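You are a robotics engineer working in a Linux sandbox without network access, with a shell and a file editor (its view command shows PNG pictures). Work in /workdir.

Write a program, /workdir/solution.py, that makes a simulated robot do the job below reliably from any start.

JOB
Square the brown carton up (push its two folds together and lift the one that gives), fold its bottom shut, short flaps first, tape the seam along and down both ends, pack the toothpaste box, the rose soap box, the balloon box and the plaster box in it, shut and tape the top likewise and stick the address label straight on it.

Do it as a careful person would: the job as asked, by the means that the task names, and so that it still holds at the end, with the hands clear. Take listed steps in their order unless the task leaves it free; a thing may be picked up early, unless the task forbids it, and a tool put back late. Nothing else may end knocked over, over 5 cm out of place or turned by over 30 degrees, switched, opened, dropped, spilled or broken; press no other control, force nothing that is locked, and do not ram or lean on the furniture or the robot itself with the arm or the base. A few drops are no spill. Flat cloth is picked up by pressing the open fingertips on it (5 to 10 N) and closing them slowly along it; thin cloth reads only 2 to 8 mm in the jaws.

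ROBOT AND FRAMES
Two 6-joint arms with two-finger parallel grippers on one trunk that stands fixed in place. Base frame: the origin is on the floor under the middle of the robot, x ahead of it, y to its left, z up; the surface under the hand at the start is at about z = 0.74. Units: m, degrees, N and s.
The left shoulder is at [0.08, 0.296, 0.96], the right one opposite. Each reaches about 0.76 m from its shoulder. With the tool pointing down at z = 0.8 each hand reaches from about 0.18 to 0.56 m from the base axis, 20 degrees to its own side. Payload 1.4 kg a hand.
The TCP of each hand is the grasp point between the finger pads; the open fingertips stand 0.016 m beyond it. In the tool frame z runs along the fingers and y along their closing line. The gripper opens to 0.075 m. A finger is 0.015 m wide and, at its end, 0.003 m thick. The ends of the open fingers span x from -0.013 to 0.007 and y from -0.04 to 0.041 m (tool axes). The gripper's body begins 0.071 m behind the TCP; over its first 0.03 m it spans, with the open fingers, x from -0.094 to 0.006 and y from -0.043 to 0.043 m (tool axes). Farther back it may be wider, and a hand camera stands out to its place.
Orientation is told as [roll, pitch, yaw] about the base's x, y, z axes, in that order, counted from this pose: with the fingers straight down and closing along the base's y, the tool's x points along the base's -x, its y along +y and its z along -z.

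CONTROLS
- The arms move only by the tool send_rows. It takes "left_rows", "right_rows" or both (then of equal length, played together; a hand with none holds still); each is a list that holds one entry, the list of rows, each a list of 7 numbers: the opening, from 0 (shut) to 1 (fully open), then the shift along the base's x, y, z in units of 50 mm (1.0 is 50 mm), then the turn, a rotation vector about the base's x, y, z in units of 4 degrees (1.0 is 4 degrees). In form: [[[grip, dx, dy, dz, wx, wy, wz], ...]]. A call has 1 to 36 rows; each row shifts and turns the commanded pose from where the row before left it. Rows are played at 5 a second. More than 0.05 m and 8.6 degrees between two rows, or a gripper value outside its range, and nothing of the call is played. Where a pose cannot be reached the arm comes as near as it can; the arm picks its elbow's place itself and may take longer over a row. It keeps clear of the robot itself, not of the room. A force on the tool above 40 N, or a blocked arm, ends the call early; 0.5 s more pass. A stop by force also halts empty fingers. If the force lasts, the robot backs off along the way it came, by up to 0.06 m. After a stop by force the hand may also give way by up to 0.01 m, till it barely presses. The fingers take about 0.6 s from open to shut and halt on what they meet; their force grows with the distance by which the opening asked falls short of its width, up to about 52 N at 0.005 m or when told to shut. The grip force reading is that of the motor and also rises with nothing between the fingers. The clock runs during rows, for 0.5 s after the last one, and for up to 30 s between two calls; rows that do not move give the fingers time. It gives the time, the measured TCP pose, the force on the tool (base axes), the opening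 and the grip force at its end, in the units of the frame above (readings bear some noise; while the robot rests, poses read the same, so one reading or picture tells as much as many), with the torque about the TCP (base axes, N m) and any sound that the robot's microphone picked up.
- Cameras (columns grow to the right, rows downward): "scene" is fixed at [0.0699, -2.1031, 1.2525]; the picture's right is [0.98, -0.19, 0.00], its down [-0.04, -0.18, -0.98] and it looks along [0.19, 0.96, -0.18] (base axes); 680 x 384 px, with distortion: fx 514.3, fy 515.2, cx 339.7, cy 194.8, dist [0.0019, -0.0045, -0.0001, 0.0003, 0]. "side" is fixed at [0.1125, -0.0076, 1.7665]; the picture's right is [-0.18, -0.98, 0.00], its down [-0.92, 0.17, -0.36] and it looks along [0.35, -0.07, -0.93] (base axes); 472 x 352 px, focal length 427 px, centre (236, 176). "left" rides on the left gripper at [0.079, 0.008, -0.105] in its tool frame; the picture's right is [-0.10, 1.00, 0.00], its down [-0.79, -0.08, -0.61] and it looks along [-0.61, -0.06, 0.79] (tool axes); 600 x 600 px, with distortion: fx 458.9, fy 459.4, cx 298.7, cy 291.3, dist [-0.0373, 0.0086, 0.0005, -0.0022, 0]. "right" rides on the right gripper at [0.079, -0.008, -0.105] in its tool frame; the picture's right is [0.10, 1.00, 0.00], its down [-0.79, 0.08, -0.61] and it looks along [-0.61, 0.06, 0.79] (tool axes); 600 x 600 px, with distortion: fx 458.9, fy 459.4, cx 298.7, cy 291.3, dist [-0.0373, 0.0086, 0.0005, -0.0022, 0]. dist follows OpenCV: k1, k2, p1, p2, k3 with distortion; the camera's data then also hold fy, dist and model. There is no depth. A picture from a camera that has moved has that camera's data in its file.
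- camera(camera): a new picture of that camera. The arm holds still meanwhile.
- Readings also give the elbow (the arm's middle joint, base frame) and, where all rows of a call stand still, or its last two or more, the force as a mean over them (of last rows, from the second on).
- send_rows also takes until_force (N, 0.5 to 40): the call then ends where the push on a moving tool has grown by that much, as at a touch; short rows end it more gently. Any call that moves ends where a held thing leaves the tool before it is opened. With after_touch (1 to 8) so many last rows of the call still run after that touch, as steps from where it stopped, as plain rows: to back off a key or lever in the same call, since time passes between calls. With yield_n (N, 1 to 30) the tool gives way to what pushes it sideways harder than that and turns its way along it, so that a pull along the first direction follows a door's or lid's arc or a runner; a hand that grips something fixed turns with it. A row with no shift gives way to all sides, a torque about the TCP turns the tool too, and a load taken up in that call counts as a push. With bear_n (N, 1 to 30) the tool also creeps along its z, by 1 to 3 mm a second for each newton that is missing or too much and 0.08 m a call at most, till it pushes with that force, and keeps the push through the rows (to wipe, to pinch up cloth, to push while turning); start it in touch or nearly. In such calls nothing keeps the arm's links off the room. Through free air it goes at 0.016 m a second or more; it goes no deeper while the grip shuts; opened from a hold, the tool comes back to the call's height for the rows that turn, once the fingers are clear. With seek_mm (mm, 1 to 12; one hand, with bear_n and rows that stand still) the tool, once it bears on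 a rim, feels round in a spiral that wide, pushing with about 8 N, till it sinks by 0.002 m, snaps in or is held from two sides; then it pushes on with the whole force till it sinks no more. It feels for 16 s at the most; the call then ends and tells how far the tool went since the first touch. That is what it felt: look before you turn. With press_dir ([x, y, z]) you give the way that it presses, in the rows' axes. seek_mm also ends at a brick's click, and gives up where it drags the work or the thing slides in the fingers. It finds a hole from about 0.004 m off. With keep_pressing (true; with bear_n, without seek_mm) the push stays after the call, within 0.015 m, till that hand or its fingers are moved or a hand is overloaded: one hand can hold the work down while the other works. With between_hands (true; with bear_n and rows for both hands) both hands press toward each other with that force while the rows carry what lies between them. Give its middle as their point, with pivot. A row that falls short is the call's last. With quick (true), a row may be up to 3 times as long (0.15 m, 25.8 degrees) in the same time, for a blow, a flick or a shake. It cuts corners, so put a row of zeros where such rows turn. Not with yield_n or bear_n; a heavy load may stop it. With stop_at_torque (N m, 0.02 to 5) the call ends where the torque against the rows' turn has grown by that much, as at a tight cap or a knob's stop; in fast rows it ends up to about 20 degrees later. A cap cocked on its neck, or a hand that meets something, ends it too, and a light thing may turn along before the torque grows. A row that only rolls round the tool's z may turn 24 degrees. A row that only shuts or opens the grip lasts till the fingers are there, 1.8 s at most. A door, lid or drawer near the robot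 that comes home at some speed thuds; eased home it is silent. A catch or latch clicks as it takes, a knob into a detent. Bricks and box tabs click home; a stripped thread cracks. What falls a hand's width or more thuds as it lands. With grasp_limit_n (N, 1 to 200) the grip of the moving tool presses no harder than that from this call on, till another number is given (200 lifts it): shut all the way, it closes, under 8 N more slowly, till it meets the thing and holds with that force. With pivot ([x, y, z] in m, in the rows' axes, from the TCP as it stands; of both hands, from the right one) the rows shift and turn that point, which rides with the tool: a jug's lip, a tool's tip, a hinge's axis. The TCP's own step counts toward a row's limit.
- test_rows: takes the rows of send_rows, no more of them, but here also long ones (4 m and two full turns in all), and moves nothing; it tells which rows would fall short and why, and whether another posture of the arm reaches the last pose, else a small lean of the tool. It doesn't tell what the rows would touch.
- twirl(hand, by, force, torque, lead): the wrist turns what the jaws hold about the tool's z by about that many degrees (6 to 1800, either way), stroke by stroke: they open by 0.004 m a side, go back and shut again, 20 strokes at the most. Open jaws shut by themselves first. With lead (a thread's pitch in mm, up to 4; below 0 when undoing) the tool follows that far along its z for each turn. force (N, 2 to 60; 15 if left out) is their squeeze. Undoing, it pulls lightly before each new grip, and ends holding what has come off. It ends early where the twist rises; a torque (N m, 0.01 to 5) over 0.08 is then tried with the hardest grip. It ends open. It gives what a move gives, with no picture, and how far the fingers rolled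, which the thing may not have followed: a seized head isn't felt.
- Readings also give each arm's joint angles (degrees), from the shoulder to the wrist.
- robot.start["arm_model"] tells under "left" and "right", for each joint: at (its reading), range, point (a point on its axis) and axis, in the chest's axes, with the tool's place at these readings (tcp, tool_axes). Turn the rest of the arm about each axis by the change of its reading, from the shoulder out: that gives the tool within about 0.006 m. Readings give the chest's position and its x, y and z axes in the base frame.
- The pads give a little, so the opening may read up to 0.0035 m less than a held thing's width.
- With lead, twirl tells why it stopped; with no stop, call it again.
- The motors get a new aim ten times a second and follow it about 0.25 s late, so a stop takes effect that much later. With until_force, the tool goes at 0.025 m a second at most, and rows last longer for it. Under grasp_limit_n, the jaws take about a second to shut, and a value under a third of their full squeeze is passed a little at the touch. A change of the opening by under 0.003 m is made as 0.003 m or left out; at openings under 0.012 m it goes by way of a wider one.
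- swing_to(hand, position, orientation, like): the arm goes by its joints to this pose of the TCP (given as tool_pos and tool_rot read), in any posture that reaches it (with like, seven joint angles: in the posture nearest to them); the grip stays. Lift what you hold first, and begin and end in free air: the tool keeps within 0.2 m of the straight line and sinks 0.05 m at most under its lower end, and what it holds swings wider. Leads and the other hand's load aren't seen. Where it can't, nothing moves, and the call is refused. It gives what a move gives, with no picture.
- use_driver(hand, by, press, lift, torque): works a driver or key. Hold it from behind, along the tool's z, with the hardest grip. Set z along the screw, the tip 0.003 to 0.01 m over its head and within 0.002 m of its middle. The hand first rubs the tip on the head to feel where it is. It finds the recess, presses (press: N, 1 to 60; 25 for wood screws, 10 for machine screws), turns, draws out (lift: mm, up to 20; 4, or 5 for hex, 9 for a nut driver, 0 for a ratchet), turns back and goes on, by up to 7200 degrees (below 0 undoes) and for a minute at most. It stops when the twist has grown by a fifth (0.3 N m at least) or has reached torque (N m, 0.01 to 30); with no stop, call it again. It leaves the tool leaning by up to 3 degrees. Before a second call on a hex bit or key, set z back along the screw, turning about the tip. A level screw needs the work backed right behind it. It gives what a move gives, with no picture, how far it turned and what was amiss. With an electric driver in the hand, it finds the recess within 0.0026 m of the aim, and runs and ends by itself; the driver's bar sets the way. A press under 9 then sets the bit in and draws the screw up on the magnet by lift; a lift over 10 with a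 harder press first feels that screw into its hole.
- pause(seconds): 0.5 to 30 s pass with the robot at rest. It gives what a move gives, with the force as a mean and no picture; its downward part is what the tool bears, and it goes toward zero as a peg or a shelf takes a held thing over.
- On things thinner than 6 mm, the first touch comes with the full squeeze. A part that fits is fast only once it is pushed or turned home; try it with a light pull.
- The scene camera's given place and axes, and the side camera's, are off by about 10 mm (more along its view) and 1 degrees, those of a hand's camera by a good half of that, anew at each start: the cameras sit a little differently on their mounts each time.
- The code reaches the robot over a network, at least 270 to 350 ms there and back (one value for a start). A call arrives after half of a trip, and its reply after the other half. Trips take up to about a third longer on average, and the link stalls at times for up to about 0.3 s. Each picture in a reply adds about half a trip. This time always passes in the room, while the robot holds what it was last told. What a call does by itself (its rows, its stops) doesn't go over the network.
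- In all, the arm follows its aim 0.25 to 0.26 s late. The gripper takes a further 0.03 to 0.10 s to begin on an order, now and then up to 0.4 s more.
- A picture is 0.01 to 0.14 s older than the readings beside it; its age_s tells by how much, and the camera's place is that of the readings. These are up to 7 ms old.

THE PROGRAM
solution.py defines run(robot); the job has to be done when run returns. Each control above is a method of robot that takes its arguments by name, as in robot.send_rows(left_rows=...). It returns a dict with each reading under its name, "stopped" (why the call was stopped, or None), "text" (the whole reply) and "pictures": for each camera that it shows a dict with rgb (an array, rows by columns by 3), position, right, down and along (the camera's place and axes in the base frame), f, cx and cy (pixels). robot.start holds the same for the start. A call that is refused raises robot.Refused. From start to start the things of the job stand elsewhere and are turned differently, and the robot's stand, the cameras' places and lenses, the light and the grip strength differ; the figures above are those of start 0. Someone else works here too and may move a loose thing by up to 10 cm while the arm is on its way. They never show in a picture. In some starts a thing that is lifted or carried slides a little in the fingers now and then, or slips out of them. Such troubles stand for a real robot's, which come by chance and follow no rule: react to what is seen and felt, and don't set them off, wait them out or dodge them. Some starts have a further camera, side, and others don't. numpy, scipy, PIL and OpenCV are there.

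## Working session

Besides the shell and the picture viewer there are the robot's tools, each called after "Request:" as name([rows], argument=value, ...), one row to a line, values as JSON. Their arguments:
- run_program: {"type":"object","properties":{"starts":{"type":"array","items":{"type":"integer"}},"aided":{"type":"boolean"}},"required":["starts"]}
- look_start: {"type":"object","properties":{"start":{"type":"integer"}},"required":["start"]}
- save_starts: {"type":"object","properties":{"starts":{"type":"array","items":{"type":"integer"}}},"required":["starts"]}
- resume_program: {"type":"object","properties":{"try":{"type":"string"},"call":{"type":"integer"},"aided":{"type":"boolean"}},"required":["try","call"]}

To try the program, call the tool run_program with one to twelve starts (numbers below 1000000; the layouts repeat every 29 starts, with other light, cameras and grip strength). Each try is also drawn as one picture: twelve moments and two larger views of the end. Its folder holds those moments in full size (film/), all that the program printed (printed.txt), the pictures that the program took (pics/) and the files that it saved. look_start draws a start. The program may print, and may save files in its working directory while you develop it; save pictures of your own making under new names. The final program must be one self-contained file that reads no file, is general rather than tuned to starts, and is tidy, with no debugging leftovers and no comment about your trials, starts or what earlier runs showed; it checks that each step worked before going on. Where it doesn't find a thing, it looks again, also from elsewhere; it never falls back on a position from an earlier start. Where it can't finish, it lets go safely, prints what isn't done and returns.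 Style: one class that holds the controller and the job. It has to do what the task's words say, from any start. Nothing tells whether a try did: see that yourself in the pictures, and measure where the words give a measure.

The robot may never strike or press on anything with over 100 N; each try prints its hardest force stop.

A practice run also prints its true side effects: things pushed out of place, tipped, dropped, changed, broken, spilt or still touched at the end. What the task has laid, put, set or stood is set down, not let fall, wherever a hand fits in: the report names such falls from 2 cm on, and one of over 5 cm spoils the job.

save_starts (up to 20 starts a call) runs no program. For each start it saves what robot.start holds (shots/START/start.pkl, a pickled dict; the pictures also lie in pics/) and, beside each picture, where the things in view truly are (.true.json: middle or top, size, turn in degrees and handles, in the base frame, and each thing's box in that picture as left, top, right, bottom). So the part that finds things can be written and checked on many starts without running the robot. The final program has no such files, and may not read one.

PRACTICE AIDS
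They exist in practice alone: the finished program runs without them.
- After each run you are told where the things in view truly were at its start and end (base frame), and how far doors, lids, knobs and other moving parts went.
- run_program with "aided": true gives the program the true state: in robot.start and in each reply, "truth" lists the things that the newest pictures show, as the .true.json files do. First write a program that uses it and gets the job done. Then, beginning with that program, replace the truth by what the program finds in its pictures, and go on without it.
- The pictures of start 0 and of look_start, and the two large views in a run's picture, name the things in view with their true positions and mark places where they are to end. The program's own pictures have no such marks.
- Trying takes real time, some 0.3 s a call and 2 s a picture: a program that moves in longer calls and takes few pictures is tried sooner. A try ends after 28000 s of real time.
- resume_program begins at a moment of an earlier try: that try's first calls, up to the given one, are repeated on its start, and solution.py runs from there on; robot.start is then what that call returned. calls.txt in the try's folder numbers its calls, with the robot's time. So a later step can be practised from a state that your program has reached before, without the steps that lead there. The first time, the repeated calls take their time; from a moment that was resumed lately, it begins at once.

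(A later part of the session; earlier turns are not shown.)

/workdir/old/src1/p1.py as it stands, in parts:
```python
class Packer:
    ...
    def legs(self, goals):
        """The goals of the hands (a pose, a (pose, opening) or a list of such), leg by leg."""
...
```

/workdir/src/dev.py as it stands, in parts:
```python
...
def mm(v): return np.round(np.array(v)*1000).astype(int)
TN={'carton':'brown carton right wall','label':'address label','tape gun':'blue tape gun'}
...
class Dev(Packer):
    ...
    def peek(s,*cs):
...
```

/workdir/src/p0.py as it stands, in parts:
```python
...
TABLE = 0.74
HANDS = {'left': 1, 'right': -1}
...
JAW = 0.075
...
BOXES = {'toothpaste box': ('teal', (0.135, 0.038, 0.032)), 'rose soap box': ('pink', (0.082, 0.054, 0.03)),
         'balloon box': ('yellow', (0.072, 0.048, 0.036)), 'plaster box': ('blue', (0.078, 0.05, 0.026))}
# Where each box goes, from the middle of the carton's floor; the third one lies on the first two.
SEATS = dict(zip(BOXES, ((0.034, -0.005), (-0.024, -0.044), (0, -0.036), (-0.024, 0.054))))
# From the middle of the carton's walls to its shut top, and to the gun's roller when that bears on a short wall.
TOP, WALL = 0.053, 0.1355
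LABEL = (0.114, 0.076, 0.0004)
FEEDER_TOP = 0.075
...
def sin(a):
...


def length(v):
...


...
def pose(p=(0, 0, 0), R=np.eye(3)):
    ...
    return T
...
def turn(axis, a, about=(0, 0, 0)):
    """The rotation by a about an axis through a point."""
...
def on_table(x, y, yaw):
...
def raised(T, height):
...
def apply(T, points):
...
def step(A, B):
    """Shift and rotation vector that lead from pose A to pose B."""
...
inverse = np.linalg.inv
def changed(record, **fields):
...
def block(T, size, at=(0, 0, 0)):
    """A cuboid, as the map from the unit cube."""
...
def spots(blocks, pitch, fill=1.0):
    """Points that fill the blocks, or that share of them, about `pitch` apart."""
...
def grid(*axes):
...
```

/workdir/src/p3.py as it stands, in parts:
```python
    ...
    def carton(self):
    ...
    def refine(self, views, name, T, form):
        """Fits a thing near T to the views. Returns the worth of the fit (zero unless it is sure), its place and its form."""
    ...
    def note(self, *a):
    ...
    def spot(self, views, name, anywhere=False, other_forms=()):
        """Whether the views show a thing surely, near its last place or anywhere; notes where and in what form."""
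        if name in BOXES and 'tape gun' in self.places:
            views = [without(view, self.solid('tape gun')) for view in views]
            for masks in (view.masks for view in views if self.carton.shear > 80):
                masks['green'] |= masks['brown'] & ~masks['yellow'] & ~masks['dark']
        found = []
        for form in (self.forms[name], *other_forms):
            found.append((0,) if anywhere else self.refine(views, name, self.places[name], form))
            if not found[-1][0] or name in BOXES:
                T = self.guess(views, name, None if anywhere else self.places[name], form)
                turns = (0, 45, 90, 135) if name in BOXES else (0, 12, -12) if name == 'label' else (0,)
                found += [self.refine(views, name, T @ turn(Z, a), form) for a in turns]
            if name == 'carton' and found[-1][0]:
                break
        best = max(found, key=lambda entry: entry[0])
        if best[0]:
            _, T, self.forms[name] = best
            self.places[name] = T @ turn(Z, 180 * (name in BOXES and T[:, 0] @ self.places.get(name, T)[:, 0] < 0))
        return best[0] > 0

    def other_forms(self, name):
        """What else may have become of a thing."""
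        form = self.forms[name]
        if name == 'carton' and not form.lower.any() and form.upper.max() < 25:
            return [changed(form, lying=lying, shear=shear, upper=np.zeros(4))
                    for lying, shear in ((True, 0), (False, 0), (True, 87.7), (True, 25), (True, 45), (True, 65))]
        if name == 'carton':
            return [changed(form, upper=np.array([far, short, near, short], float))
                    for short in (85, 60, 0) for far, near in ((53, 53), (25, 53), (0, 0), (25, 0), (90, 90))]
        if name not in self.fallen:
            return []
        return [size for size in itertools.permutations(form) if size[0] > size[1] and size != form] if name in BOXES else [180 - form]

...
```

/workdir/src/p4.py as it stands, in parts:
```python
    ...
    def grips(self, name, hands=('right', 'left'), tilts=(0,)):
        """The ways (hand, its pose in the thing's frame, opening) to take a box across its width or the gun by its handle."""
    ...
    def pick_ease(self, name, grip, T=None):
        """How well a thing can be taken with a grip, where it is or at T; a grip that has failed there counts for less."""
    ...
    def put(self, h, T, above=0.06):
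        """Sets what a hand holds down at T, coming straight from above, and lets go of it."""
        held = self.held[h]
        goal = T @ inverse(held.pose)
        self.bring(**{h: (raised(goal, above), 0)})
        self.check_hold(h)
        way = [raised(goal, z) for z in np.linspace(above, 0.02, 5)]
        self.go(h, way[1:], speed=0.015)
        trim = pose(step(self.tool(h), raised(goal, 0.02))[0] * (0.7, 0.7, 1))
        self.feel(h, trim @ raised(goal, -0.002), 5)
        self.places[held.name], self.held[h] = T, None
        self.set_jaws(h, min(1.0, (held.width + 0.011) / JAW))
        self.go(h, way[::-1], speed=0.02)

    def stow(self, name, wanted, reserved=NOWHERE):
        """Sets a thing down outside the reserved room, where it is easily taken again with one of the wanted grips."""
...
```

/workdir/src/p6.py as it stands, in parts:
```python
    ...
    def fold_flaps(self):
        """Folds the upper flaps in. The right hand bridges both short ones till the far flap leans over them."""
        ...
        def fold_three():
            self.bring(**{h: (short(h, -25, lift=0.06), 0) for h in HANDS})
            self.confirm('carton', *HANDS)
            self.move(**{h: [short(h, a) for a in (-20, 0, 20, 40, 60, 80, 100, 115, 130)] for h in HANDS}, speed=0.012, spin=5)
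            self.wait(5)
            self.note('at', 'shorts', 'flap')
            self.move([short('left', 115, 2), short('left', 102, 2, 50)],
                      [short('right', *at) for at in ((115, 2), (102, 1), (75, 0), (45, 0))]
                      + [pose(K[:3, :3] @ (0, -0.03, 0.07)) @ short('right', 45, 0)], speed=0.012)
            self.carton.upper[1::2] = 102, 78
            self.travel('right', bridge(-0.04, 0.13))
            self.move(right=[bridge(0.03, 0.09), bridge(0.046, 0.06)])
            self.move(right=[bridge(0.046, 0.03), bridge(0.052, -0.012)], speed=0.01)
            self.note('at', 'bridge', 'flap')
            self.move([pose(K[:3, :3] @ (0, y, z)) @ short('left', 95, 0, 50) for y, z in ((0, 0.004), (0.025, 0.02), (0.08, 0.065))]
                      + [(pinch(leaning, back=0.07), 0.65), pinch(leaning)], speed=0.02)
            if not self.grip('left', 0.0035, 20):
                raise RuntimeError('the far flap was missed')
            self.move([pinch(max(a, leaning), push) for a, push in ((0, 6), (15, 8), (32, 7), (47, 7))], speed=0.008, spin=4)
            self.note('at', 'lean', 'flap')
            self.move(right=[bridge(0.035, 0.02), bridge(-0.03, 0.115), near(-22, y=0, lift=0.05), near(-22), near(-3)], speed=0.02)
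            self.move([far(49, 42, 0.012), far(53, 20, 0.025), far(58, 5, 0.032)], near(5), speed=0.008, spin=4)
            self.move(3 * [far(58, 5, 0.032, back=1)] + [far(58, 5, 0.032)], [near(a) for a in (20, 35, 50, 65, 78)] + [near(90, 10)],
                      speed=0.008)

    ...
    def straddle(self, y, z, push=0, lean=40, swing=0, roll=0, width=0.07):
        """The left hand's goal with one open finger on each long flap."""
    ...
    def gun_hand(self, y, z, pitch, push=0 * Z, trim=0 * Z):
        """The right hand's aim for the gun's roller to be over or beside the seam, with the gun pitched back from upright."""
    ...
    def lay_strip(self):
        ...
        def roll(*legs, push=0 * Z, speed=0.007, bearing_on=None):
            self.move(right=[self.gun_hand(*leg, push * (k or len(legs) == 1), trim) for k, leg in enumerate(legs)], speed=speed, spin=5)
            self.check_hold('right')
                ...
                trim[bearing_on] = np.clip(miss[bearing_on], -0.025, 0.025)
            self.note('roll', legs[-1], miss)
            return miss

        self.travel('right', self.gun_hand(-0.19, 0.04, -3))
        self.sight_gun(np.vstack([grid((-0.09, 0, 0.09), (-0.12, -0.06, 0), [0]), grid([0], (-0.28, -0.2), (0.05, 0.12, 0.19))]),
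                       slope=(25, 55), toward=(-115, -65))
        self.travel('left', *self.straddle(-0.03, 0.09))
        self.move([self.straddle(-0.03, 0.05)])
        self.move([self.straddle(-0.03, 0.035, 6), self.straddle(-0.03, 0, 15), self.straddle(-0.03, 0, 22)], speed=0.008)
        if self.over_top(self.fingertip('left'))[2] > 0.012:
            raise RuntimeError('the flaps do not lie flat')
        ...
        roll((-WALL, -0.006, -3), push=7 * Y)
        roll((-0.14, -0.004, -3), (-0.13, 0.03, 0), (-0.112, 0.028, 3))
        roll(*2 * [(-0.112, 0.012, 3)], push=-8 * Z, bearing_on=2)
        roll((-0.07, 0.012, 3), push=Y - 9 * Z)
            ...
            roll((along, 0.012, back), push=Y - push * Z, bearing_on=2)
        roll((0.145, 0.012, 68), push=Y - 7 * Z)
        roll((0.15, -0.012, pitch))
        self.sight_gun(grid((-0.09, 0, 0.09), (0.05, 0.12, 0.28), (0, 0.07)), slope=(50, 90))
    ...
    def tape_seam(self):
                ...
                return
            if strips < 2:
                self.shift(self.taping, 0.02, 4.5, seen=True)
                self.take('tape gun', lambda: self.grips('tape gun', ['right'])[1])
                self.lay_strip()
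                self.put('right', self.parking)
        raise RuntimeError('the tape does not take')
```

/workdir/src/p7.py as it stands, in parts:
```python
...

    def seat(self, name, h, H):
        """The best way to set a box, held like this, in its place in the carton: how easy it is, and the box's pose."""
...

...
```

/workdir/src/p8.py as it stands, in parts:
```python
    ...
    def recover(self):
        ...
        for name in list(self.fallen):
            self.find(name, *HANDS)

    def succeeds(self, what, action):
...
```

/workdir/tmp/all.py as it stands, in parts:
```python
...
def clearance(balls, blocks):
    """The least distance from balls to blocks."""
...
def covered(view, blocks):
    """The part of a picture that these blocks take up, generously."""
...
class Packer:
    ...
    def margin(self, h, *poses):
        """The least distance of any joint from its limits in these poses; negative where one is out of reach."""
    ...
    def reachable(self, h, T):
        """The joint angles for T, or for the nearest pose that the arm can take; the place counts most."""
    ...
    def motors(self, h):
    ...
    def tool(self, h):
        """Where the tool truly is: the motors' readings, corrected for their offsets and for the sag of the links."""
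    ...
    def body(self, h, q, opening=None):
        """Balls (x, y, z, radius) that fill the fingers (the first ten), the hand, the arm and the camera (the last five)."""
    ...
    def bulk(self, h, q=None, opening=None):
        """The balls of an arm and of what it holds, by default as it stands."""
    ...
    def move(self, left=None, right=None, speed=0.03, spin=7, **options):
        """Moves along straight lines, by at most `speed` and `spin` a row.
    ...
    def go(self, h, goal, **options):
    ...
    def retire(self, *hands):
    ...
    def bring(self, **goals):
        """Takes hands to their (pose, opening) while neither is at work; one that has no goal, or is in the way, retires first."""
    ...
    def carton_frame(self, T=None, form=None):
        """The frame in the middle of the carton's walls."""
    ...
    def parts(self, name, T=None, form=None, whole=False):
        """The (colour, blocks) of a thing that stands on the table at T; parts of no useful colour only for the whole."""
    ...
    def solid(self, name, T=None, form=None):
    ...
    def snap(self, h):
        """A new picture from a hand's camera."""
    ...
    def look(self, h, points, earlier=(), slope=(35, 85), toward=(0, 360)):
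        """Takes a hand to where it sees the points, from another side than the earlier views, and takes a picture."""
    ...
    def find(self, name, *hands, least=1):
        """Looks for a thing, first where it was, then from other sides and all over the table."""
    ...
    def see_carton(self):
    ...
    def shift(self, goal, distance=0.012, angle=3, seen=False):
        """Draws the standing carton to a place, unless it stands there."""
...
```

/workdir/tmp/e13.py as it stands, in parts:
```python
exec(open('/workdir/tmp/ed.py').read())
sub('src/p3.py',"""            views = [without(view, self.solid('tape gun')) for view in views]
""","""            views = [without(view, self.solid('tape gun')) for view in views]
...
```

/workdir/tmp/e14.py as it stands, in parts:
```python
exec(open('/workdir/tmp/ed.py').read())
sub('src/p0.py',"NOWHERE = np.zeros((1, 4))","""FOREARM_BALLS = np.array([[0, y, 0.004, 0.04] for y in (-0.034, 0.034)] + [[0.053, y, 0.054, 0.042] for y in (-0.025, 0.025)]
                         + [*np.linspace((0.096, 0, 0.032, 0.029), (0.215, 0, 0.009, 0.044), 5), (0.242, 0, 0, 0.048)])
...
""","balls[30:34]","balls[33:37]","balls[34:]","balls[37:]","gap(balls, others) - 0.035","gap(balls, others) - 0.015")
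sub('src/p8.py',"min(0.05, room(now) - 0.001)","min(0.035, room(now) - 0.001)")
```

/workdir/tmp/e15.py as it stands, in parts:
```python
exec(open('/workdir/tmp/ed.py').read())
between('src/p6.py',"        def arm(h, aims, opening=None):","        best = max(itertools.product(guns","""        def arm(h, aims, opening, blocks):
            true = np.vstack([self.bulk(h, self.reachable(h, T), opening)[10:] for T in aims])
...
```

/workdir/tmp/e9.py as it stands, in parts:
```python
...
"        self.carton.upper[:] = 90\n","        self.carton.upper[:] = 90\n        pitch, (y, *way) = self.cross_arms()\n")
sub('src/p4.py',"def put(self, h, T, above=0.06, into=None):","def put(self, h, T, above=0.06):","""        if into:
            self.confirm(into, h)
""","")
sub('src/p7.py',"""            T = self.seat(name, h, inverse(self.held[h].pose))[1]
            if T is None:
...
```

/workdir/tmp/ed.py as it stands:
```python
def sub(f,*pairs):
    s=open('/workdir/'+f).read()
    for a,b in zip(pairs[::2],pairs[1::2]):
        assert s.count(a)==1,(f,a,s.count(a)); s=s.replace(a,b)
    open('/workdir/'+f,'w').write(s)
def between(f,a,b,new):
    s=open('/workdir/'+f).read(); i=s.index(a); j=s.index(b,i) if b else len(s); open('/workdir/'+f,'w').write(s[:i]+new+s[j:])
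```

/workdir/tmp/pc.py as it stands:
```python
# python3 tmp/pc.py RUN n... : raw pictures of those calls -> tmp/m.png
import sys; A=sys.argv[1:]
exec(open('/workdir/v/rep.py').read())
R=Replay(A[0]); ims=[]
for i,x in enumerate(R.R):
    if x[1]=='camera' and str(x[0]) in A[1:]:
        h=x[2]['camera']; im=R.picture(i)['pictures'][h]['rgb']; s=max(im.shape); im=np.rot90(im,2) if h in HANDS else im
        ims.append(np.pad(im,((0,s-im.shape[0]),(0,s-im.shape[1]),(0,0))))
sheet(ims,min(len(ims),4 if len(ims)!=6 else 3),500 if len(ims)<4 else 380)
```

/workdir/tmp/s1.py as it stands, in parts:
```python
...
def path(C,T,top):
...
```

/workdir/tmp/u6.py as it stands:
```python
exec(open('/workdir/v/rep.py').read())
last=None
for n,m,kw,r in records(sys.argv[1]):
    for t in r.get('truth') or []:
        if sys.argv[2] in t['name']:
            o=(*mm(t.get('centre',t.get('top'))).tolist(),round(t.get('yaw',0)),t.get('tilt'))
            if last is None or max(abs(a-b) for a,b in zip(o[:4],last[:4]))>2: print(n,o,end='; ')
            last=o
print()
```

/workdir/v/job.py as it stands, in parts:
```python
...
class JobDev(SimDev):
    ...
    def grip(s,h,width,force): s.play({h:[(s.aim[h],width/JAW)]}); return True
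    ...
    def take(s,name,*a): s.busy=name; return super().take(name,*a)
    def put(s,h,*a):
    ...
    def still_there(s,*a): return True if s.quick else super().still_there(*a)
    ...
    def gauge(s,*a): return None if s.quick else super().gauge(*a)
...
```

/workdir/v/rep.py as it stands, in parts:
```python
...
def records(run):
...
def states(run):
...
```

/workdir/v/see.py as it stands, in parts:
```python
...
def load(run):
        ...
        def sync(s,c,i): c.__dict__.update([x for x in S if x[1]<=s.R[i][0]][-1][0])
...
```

```bash
cd /workdir; cat > tmp/e16.py <<'E'
exec(open('/workdir/tmp/ed.py').read())
sub('src/p3.py',"""        best = max(found, key=lambda entry: entry[0])
        if best[0]:
            _, T, self.forms[name] = best
            self.places[name] = T @ turn(Z, 180 * (name in BOXES and T[:, 0] @ self.places.get(name, T)[:, 0] < 0))
        return best[0] > 0
""","""        worth, *best = max(found, key=lambda entry: entry[0])
        if not worth:
            return False
        if name == 'carton' and best[1].upper.max() > 25:
            rivals = [self.refine(views, name, best[0], changed(best[1], upper=np.array(upper, float))) for upper in FOLDS]
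            _, *best = max([(1.12 * worth, *best), *rivals], key=lambda entry: entry[0])
        T, self.forms[name] = best
        self.places[name] = T @ turn(Z, 180 * (name in BOXES and T[:, 0] @ self.places.get(name, T)[:, 0] < 0))
        return True
""","""            return [changed(form, upper=np.array([far, short, near, short], float))
                    for short in (85, 60, 0) for far, near in ((53, 53), (25, 53), (0, 0), (25, 0), (90, 90))]
""","""            return [changed(form, upper=np.array(upper, float)) for upper in FOLDS]
""")
sub('src/p0.py',"LABEL = (","""# How the upper flaps (far, left, near, right) may stand, from open to taped down.
FOLDS = [(0, 0, 0, 0), (0, 70, 0, 70), (25, 70, 0, 70), (25, 87, 53, 87), (53, 87, 53, 87), (90, 90, 90, 90)]
LABEL = (""")
sub('src/p6.py',"""            self.note('roll', legs[-1], miss)
            return miss
""","""            self.note('roll', legs[-1], miss)
            if length(miss) > 0.04:
                raise RuntimeError('the roller has left the seam')
            return miss
""","""        self.move([self.straddle(-0.03, 0.05)])
        self.move([self.straddle(-0.03, 0.035, 6), self.straddle(-0.03, 0, 15), self.straddle(-0.03, 0, 22)], speed=0.008)
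""","""        self.move([self.straddle(-0.03, 0.05, width=JAW)])
        self.move([self.straddle(-0.03, z, push, width=width) for z, push, width in
                   ((0.035, 6, JAW), (0.028, 8, 0.066), (0.02, 10, 0.06), (0.01, 12, 0.056), (0, 15, 0.055), (0, 22, 0.055), (0, 22, 0.07))], speed=0.008)
        self.note('at', 'astride', 'flap')
        if self.verbose: self.peek('left')
""","""        roll((-0.14, -0.004, -3), (-0.13, 0.03, 0), (-0.112, 0.028, 3))
""","""        trim[1] -= min(0, roll((-0.14, -0.004, -3), (-0.13, 0.03, 0), (-0.112, 0.028, 3))[1] - 0.004)
        roll((-0.112, 0.028, 3))
""","""        roll((0.145, 0.012, 68), push=Y - 7 * Z)
""","""        self.move(right=self.gun_hand(0.145, 0.012, 68, Y - 7 * Z, trim), speed=0.007)
""","""            if strips < 2:
                self.shift(self.taping, 0.02, 4.5, seen=True)
""","""            if strips < 2:
                if self.carton.upper[::2].min() < 38:
                    self.fold_flaps()
                self.shift(self.taping, 0.02, 4.5, seen=True)
""")
E
python3 tmp/e16.py; awk '/== 7 /,0' runs/089_start15/log.txt | grep -v -E "confirm|gauge|^     form" | cut -c1-150 | head -64
```

```text
== 7 pack the toothpaste box #287 t660
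   #291 carton [405 -30] 9 err [-14   1]0.1 sd 0.4 0.1 n 286 ev 1.00
   #294 carton [403 -29] 9 err [-17   2]0.1 sd 3.4 0.2 n 72 ev 1.00
   #303 carton [400 -26] 1 err [-18   3]-0.1 sd 0.3 0.1 n 365 ev 1.00
   #314 carton [417 -29] 1 err [-1  0]0.5 sd 1.3 0.4 n 55 ev 1.00
   #319 carton [401 -27] 0 err [-17   2]-0.4 sd 0.3 0.1 n 355 ev 0.99
== 8 pack the rose soap box #328 t768
   #332 carton [401 -28] 1 err [-17   1]0.6 sd 0.3 0.1 n 373 ev 1.00
   STOP #344 stopped in row 17 (left hand): the held thing left the tool; the commanded pose is now the measured one
Trying to pack the rose soap box: stopped in row 17 (left hand): the held thing left the tool; the commanded pose is now the measured one.
     play:532<play:1822<travel:622<bring:635<pack:1636 #344
   !! #347 reach left -18 [ 449   46 1072] [ 31  49   8 102  73 -59]
   #360 carton [401 -29] 0 err [-17   2]-0.1 sd 0.3 0.1 n 285 ev 0.99
Trying to pack the rose soap box: the rose soap box cannot be gripped.
     take:973<pack:1629<<lambda>:1775<guarded:1872<<lambda>:1880 #397
   #410 carton [401 -28] 0 err [-17   3]-0.1 sd 0.3 0.1 n 445 ev 1.00
   STOP #419 stopped in row 14 (left hand): the held thing left the tool; the commanded pose is now the measured one
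Trying to pack the rose soap box: stopped in row 14 (left hand): the held thing left the tool; the commanded pose is now the measured one.
     play:532<play:1822<travel:622<bring:635<pack:1636 #419
   !! #422 reach left -25 [ 497   96 1102] [ 30  47   1  97  95 -44]
   #435 carton [401 -28] 0 err [-17   3]-0.1 sd 0.3 0.1 n 451 ev 1.00
   !! #443 reach left -12 [591 165 849] [ 10  76  14  81  61 -70]
   #447 carton [414 -33] 0 err [-4 -2]-0.3 sd 1.1 0.4 n 74 ev 1.00
   #452 carton [401 -29] 0 err [-17   2]-0.0 sd 0.3 0.1 n 455 ev 1.00
   !! #458 reach left -13 [376 -73 992] [ 48  58  13  93  77 -40]
== 9 pack the balloon box #461 t1045
   #465 carton [402 -29] 1 err [-16   2]0.2 sd 0.2 0.1 n 417 ev 1.00
   STOP #488 stopped in row 7 (left hand): the held thing left the tool; the commanded pose is now the measured one
Trying to pack the balloon box: stopped in row 7 (left hand): the held thing left the tool; the commanded pose is now the measured one.
     play:532<play:1822<travel:622<bring:635<pack:1636 #488
   #504 carton [403 -29] 0 err [-15   2]-0.2 sd 0.3 0.1 n 473 ev 0.99
   #515 carton [413 -30] 1 err [-5  1]0.7 sd 1.1 0.5 n 60 ev 0.99
== 10 pack the plaster box #522 t1197
   #526 carton [401 -27] 1 err [-17   4]0.2 sd 0.4 0.1 n 307 ev 1.00
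   #536 carton [396 -38] 0 err [-22  -7]-0.2 sd 4.4 0.5 n 37 ev 1.00
== 11 fold the top shut #544 t1253
   #548 carton [401 -28] 0 err [-17   3]-0.3 sd 0.4 0.1 n 406 ev 1.00
   #551 carton [401 -29] 0 err [-17   2]-0.4 sd 4.6 0.1 n 76 ev 1.00
   #560 carton [ 450 -108] -1 err [-17   3]0.3 sd 0.3 0.1 n 405 ev 1.00
   #564 carton [ 450 -109] -1 err [-17   2]0.2 sd 1.4 0.1 n 148 ev 1.00
   STOP #565 stopped in row 23 (right hand): the force on the tool passed its limit at 41 N (the readings are from after the stop); t
Trying to fold the top shut: stopped in row 23 (right hand): the force on the tool passed its limit at 41 N (the readings are from after the stop); th
     play:532<play:1822<move:552<fold_three:1374<fold_flaps:1398 #565
   #576 carton [ 454 -106] -1 err [-15   3]0.2 sd 0.3 0.2 n 307 ev 0.90
   #576 carton [ 454 -106] -1 err [-15   3]0.2 sd 0.3 0.2 n 304 ev 0.90
   #578 carton [ 454 -107] -0 err [-15   2]0.2 sd 0.2 0.1 n 512 ev 0.92
   #578 carton [ 454 -107] -0 err [-15   2]0.2 sd 0.2 0.1 n 510 ev 0.92
   #578 carton [ 454 -107] -1 err [-16   1]0.2 sd 0.2 0.1 n 395 ev 0.86
   #578 carton [ 454 -107] -1 err [-16   1]0.2 sd 0.2 0.1 n 394 ev 0.86
   #578 carton [ 454 -107] -0 err [-16   1]0.2 sd 0.2 0.1 n 521 ev 0.97
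   #582 carton [ 472 -106] -5 err [-55 -21]21.1 sd 10.3 0.8 n 16 ev 0.77
Trying to fold the top shut: the carton has been moved.
   !! #585 reach left -18 [578  81 975] [ 11  67   8  83  34 -70]
   #593 carton [469 -83] -2 err [-58   1]24.3 sd 0.9 0.3 n 118 ev 0.84
   #593 carton [508 -82] -25 err [-19   3]0.4 sd 0.3 0.2 n 344 ev 0.94
   #595 carton [486 -74] -14 err [-41  11]12.3 sd 0.6 0.3 n 237 ev 0.90
   #595 carton [510 -83] -26 err [-17   2]-0.5 sd 0.3 0.2 n 445 ev 0.96
   #599 carton [511 -81] -26 err [-16   3]0.2 sd 0.6 0.2 n 120 ev 0.95
   STOP #600 stopped in row 19 (right hand): the force on the tool passed its limit at 46 N (the readings are from after the stop); t
Trying to fold the top shut: stopped in row 19 (right hand): the force on the tool passed its limit at 46 N (the readings are from after the stop); th
     play:532<play:1822<move:552<fold_flaps:1404<guarded:1872 #600
   !! #603 reach left -9 [685  40 970] [ 12  75  17  30  29 -52]
   #611 carton [503 -87] -24 err [-18   1]-0.3 sd 0.3 0.2 n 238 ev 0.97
   #615 carton [505 -86] -24 err [-16   2]-0.0 sd 0.4 0.2 n 105 ev 0.94
```

```bash
cd /workdir; for b in "rose soap box" "balloon box" "plaster box"; do python3 tmp/u6.py 089_start15 "$b" | sed 's/ //g' | tr ';' '\n' | awk -F'(' '$1>330' | tr '\n' ' ' | cut -c1-900; echo; done; python3 tmp/pc.py 089_start15 $(python3 - <<'E'
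exec(open('/workdir/v/rep.py').read())
print(*[n for n,m,kw,r in records('089_start15') if m=='camera' and n in (*range(353,357),*range(459,462),*range(519,523),*range(542,545))][:6])
E
)
```

```text
341(465,295,755,-83,0) 342(464,295,813,-83,0) 344(504,208,767,152,90) 417(502,209,825,152,90) 419(593,159,767,97,90) 444(592,160,824,98,90) 446(382,-71,968,90,90) 448(347,420,1036,-155,90) 451(238,80,1000,167,108) 454(383,-71,966,90,89) 456(393,-73,801,90,90) 457(394,-74,781,90,90) 458(394,-71,774,90,90) 554(442,-150,774,89,90) 565(445,-148,774,89,90) 579(487,-110,774,64,90) 616(479,-119,774,67,90) 

467(560,479,758,-173,0) 474(557,478,819,-174,0) 475(341,168,815,180,0) 476(341,168,778,180,0) 477(341,169,758,180,0) 485(341,171,758,-179,0) 486(341,170,816,-179,0) 488(373,189,758,170,0) 511(373,190,816,170,0) 513(405,-58,1074,94,15) 514(408,-63,962,90,2) 517(419,-65,845,90,2) 518(420,-65,821,90,2) 519(423,-66,817,89,11) 520(442,-68,803,88,90) 554(491,-148,803,87,90) 579(533,-128,803,62,90) 616(525,-135,803,65,90) 

533(366,-325,812,-1,0) 535(395,27,962,91,6) 538(392,23,790,91,7) 539(395,24,765,91,7) 540(394,24,760,90,0) 554(445,-55,760,89,0) 579(528,-25,760,65,0) 600(524,-27,760,66,0) 605(520,-29,760,67,0) 616(516,-32,760,68,0) 
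```

View /workdir/tmp/m.png

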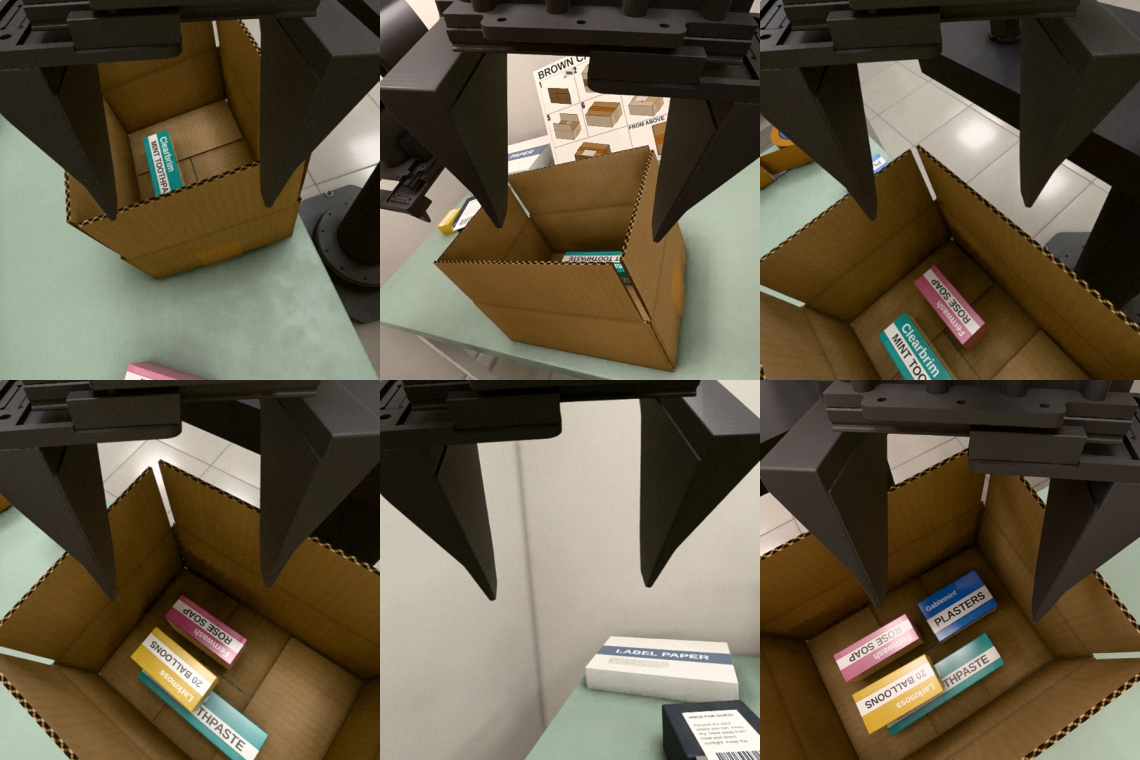

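```bash
cd /workdir; cat > tmp/u17.py <<'E'
exec(open('/workdir/v/rep.py').read())
import re
for d in sorted(glob.glob('runs/08[0179]_start*')+glob.glob('runs/09*_start*')):
    if not os.path.exists(d+'/state.pkl'): continue
    R=records(d[5:]); S=states(d[5:]); o=[]
    for j,(n,k,kw,r) in enumerate(R):
        if r.get('stopped') and 'left the tool' in r['stopped']:
            st=[x for x in S if x[1]<n][-1][0]; held=[v for v in st['held'].values() if v]
            if not held: continue
            nm=TN.get(held[0].name,held[0].name); t=next((t for x in R[j+1:] for t in x[3].get('truth') or [] if t['name']==nm),None)
            if t and held[0].origin is not None: o.append(f"{held[0].name[:4]}@{st['stage']} d{length(np.array(t['centre'][:2])-held[0].origin[:2,3])*1000:.0f} z{t['centre'][2]*1000:.0f} t{t.get('tilt')}")
    if o: print(d[5:],*o,sep=' | ')
E
sed -i '1a import os' tmp/u17.py; python3 tmp/u17.py; grep -h " shorts " runs/08[79]*/log.txt | awk '{print}' | grep -E "tip\[ ?[0-9]+ +-?[0-9]+ +8[0-4]" | cut -c1-130 | head -10
```

```text
080_start26 | tape@5 d120 z767 t175
080_start6 | plas@1 d316 z753 t0
081_start1 | tape@5 d387 z769 t0
087_start1 | tape@12 d181 z769 t0
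089_start15 | rose@8 d109 z767 t90 | rose@8 d115 z767 t90 | ball@9 d51 z758 t0
089_start20 | tape@12 d350 z769 t0
   #390 shorts l tip[483 -25 809] F[-1 -2  2] w0 r tip[ 490 -173  825] F[-5  2 21] w0 bbf:90 fbf:90 ftf:-1 lbf:90 ltf:132 rbf:90 r
   #470 shorts l tip[486 -26 812] F[ 0 -2  2] w0 r tip[ 495 -174  824] F[-6  0 21] w0 bbf:90 btf:1 fbf:90 ftf:-1 ltf:130 rbf:90 rt
   #406 shorts l tip[486 -29 811] F[ 1 -2  4] w0 r tip[ 496 -175  825] F[-6  0 20] w0 bbf:90 fbf:90 ftf:0 lbf:90 ltf:127 rbf:90 rt
   #409 shorts l tip[485 -26 811] F[ 0 -3  4] w0 r tip[ 492 -174  825] F[-5  2 18] w0 bbf:90 fbf:90 ftf:-0 lbf:90 ltf:129 rbf:90 r
   #429 shorts l tip[483 -28 813] F[-2 -2  3] w0 r tip[ 491 -177  825] F[-5  1 20] w0 btf:1 ftf:-1 ltf:127 rbf:90 rtf:106
   #421 shorts l tip[488 -25 810] F[-1  0  4] w0 r tip[ 495 -174  825] F[-8  1 20] w0 bbf:90 fbf:90 ftf:-1 lbf:90 ltf:131 rbf:90 r
   #407 shorts l tip[487 -27 811] F[-1 -1  4] w0 r tip[ 493 -176  825] F[-7  0 20] w1 bbf:90 fbf:90 ftf:0 lbf:90 ltf:130 rbf:90 rt
   #408 shorts l tip[485 -29 812] F[-1 -1  3] w0 r tip[ 493 -173  824] F[-5  3 19] w0 bbf:90 fbf:90 ftf:-1 lbf:90 ltf:126 rbf:90 r
```

```bash
cd /workdir; cat > tmp/e17.py <<'E'
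exec(open('/workdir/tmp/ed.py').read())
sub('src/p6.py',"""for a in (-20, 0, 20, 40, 60, 80, 100, 115, 130)] for h in HANDS}, speed=0.012, spin=5)
""","""for a in (-20, 0, 20, 40, 60, 80, 92)] for h in HANDS}, speed=0.012, spin=5)
            for h in ('right', 'left'):
                self.go(h, [short(h, a) for a in (105, 118, 130)], speed=0.005, until_force=12)
""","""[short('left', 115, 2), short('left', 102, 2, 50)],
                      [short('right', *at) for at in ((115, 2), (102, 1), (75, 0), (45, 0))]""","""[short('left', 108, 2), short('left', 102, 2, 50)],
                      [short('right', *at) for at in ((102, 2), (95, 1), (75, 0), (45, 0))]""")
sub('src/p4.py',"""        way = [raised(goal, z) for z in np.linspace(above, 0.02, 5)]
        self.go(h, way[1:], speed=0.015)
        trim = pose(step(self.tool(h), raised(goal, 0.02))[0] * (0.7, 0.7, 1))
""","""        way = [raised(goal, z) for z in np.linspace(above, 0.035, 4)]
        self.go(h, way[1:], speed=0.015)
        trim = pose(step(self.tool(h), way[-1])[0] * (0.7, 0.7, 1))
""")
between('src/p7.py',"    def seat(self, name, h, H):",None,'''    def choose_seat(self, name):
        """Where a box is to lie in the carton's frame: on the first seat on which it rests steadily under the lid."""
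        long, wide, high = self.forms[name]
        feet, rated = grid(*np.linspace(-0.45, 0.45, 9) * [[wide], [long]], [0]), []
        for seat in (SEATS[name], *SPARE_SEATS, *SEATS.values()):
            heights = np.full(len(feet), FLOOR)
            for other, T in self.packed.items():
                beneath = (np.abs(apply(inverse(T), feet + (*seat, 0))[:, :2]) < np.array(self.forms[other][:2]) / 2).all(1)
                heights[beneath & (other != name)] = max(FLOOR, T[2, 3]) + self.forms[other][2]
            borne = feet[heights > heights.max() - 0.006, :2]
            steady = min(*borne.max(0), *-borne.min(0)) > 0.004
            rated.append((steady + 2 * (heights.max() + high < 0.044), (*seat, heights.max())))
        return max(rated, key=lambda entry: entry[0])[1]

    def seating(self, name, seat, h, H):
        """The best way to set a box, held like this, on a seat: how easy it is, and the box's pose."""
        (long, wide, high), K, walls, options = self.forms[name], self.carton_frame(), self.solid('carton'), []
        for way, roll, nod in grid((90, -90), (0, 7, 14), (0, -10, 10, -20, 20)):
            middle = seat + (high + wide * sin(roll) + long * abs(sin(nod))) / 2 * Z
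            T = K @ pose(middle) @ turn(Y, -roll * np.sign(seat[0])) @ turn(Z, way) @ turn(Y, nod) @ pose(-high / 2 * Z)
            if self.margin(h, T @ H, raised(T @ H, 0.12)) > 0:
                ease = self.ease(h, [T @ H, raised(T @ H, 0.04)], walls, (wide + 0.01) / JAW)
                options.append((min(ease, 0.01) - 0.0002 * abs(nod) - 0.0001 * roll, T))
        return max(options, key=lambda option: option[0], default=(-1, None))

    def packing_grip(self, name, seat):
        """How well the best grip suits both a box where it lies and its seat, and that grip."""
        picks = [(self.pick_ease(name, grip), grip) for grip in self.grips(name)]
        rated = [(min(ease + 0.004, self.seating(name, seat, *grip[:2])[0]), grip) for ease, grip in picks if ease > -0.02]
        return max(rated, key=lambda entry: entry[0], default=(-1, picks[0][1]))

    def lay_in(self, name):
        """Sets a box on its seat. One that has fallen into the carton and is hard to get at stays where it is."""
        self.shift(self.packing)
        seat = self.choose_seat(name)
        if self.packing_grip(name, seat)[0] < -0.003:
            if name in self.packed:
                return
            self.stow(name, sorted(self.grips(name)[:60], key=lambda grip: -self.seating(name, seat, *grip[:2])[0])[:6])
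        h = self.take(name, lambda: self.packing_grip(name, seat)[1])
        self.packed.pop(name, None)
        self.gauge(h, self.snap(h), self.parts(name, np.eye(4)))
        for looked_again in (False, True):
            T = self.seating(name, seat, h, inverse(self.held[h].pose))[1]
            if T is None:
                raise RuntimeError(f'the {name} cannot be set into the carton as it is held')
            above = TABLE + 0.205 - T[2, 3]
            self.bring(**{h: (raised(T @ inverse(self.held[h].pose), above), 0)})
            if looked_again or self.still_there([self.snap(h)], 'carton'):
                break
            self.retire(h)
            self.see_carton()
        self.put(h, T, above)
        self.packed[name] = pose(seat) @ turn(Z, 90)

    def pack(self, name):
        if name not in self.packed:
            T = inverse(self.carton_frame()) @ self.places[name]
            if name in self.fallen or (np.abs(T[:2, 3]) < (0.085, 0.12)).all():
                self.packed[name] = T
            if name not in self.fallen:
                self.lay_in(name)
        self.places.pop(name, None)
        self.fallen.discard(name)
        inside, views = np.array([block(self.carton_frame(), (0.16, 0.23, 0.09))]), []
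        for h in 2 * list(HANDS):
            views.append(self.look(h, spots(inside, 0.04, 0.7), views, (70, 90)))
            if (views[-1].masks[BOXES[name][0]] & covered(views[-1], inside)).sum() > 300:
                return
        self.places[name] = on_table(*(self.carton_frame() @ self.packed.pop(name))[:2, 3], 0)
        self.fallen.add(name)
        raise RuntimeError(f'the {name} is not in the carton')
''')
sub('src/p0.py',"""(-0.024, 0.054))))
""","""(-0.024, 0.054))))
SPARE_SEATS = [(0.032, -0.036), (-0.024, -0.044), (0, 0.04), (0.032, 0.036)]
""","""# From the middle of the carton's walls to its shut top, and to the gun's roller when that bears on a short wall.
TOP, WALL = 0.053, 0.1355""","""# From the middle of the carton's walls to its floor, to its shut top, and to the gun's roller on a short wall.
FLOOR, TOP, WALL = -0.044, 0.053, 0.1355""")
sub('src/p8.py',"""            self.find(name, *HANDS)
""","""            self.succeeds(f'find the {name}', lambda: self.find(name, *HANDS))
""")
E
python3 tmp/e17.py; grep -n -E "seat|packed" v/job.py v/sim.py | cut -c1-160; ./mk.sh dev/f1.py; (python3 v/job.py 15 > tmp/o1.txt 2>&1 & python3 v/job.py 16 > tmp/o2.txt 2>&1; wait); cut -c1-170 tmp/o1.txt tmp/o2.txt | tail -30
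```

```text
v/job.py:75:            if 'pack' in what: c.packed[what[9:]]=c.places.pop(what[9:],None); c.fallen.clear()
15
[35, 35]
near 0.30 cpu 82 calls 459 pics 92 t 661
  stand it on en: l-reach -4 stand_up:1311
  tape the botto: l-carton -3 lay_strip:1511<tape_seam:1577; r-furn -4 roll:1495<lay_strip:1548; l-reach -6 lay_strip:1510<tape_seam:1577
  pack the rose : l-label -2 feel:37<take:976
  pack the ballo: l-furn -28 take:980<take:38; l-reach -6 put:1007<put:40
  tape the top: l-carton -2 lay_strip:1511<tape_seam:1577; r-furn -3 roll:1495<lay_strip:1548
16
[35, 35]
near 0.21 cpu 97 calls 480 pics 94 t 672
  stand it on en: l-reach -4 stand_up:1311
  tape the botto: l-carton -3 lay_strip:1511<tape_seam:1577; r-furn -4 roll:1495<lay_strip:1548; l-reach -6 lay_strip:1510<tape_seam:1577
  pack the ballo: l-reach -5 put:1007<put:40
  tape the top: l-carton -2 lay_strip:1511<tape_seam:1577; r-furn -3 roll:1495<lay_strip:1548
```

```bash
cd /workdir; cat > tmp/u18.py <<'E'
exec(open('/workdir/v/see.py').read().split("if __name__")[0])
c=load('089_start39'); i=[i for i,x in enumerate(c.robot.R) if x[0]==234][0]; c.robot.sync(c,i); c.reading=c.robot.R[i][3]
for p in (78,86,91,96):
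    for T in (c.gun_hand(WALL,-.017,p,-7*Y),c.gun_hand(WALL,-.06,p-10,-7*Y)):
        q=c.reachable('right',T); B=c.bulk('right',q); print(p,q.round(),[(int(np.argmin(d:=[clearance(b[None],np.array([F])) for b in B])),int(min(d)*1000)) for F in c.furniture[:2]],mm(B[23:27,:3]).tolist())
import glob
for d in sorted(glob.glob('runs/08[79]_start*')):
    c=load(d[5:]); o=[]
    for h in HANDS: c.bases[h]=np.eye(4)
    for n,m,kw,r in c.robot.R:
        if m=='send_rows': c.reading=r; o.append([clearance(np.vstack([c.body(h,c.motors(h),0) for h in HANDS]),np.array([F])) for F in c.furniture[:2]])
    print(mm(np.min(o,0)),end=' ')
E
python3 tmp/u18.py
```

```text
78 [ 68.  60.  74. -48. 152. -86.] [(33, 59), (24, -14)] [[169, -81, 1101], [106, -55, 1100], [187, -11, 1118], [141, 7, 1117]]
78 [ 67.  58.  79. -51. 152. -77.] [(32, 57), (24, -12)] [[170, -86, 1108], [108, -60, 1107], [190, -17, 1120], [144, 3, 1119]]
86 [ 68.  65.  71. -51. 152. -92.] [(32, 39), (24, -11)] [[172, -69, 1079], [109, -44, 1077], [190, 1, 1092], [143, 19, 1092]]
86 [ 68.  64.  74. -53. 152. -84.] [(32, 37), (24, -9)] [[173, -72, 1083], [110, -46, 1082], [192, -2, 1094], [146, 17, 1093]]
91 [ 68.  69.  69. -53. 152. -96.] [(32, 28), (24, -9)] [[173, -63, 1065], [110, -38, 1064], [191, 7, 1077], [145, 25, 1076]]
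91 [ 68.  68.  71. -54. 152. -88.] [(32, 26), (24, -8)] [[175, -65, 1067], [111, -39, 1066], [193, 6, 1077], [147, 24, 1076]]
96 [  68.   72.   68.  -54.  152. -100.] [(32, 21), (24, -8)] [[175, -59, 1052], [112, -34, 1050], [193, 12, 1061], [147, 30, 1060]]
96 [ 68.  72.  69. -55. 152. -92.] [(32, 20), (24, -7)] [[176, -59, 1051], [113, -34, 1050], [194, 12, 1059], [148, 30, 1058]]
[17 -7] [26 -2] [  7 -11] [ 37 -12] [16 -8] [30 -5] [ 47 -11] [12 -8] [ 32 -11] [18  8] [22 90] [31 -1] [22 -7] [ 11 -10] [ 38 -12] [25 -5] 
```

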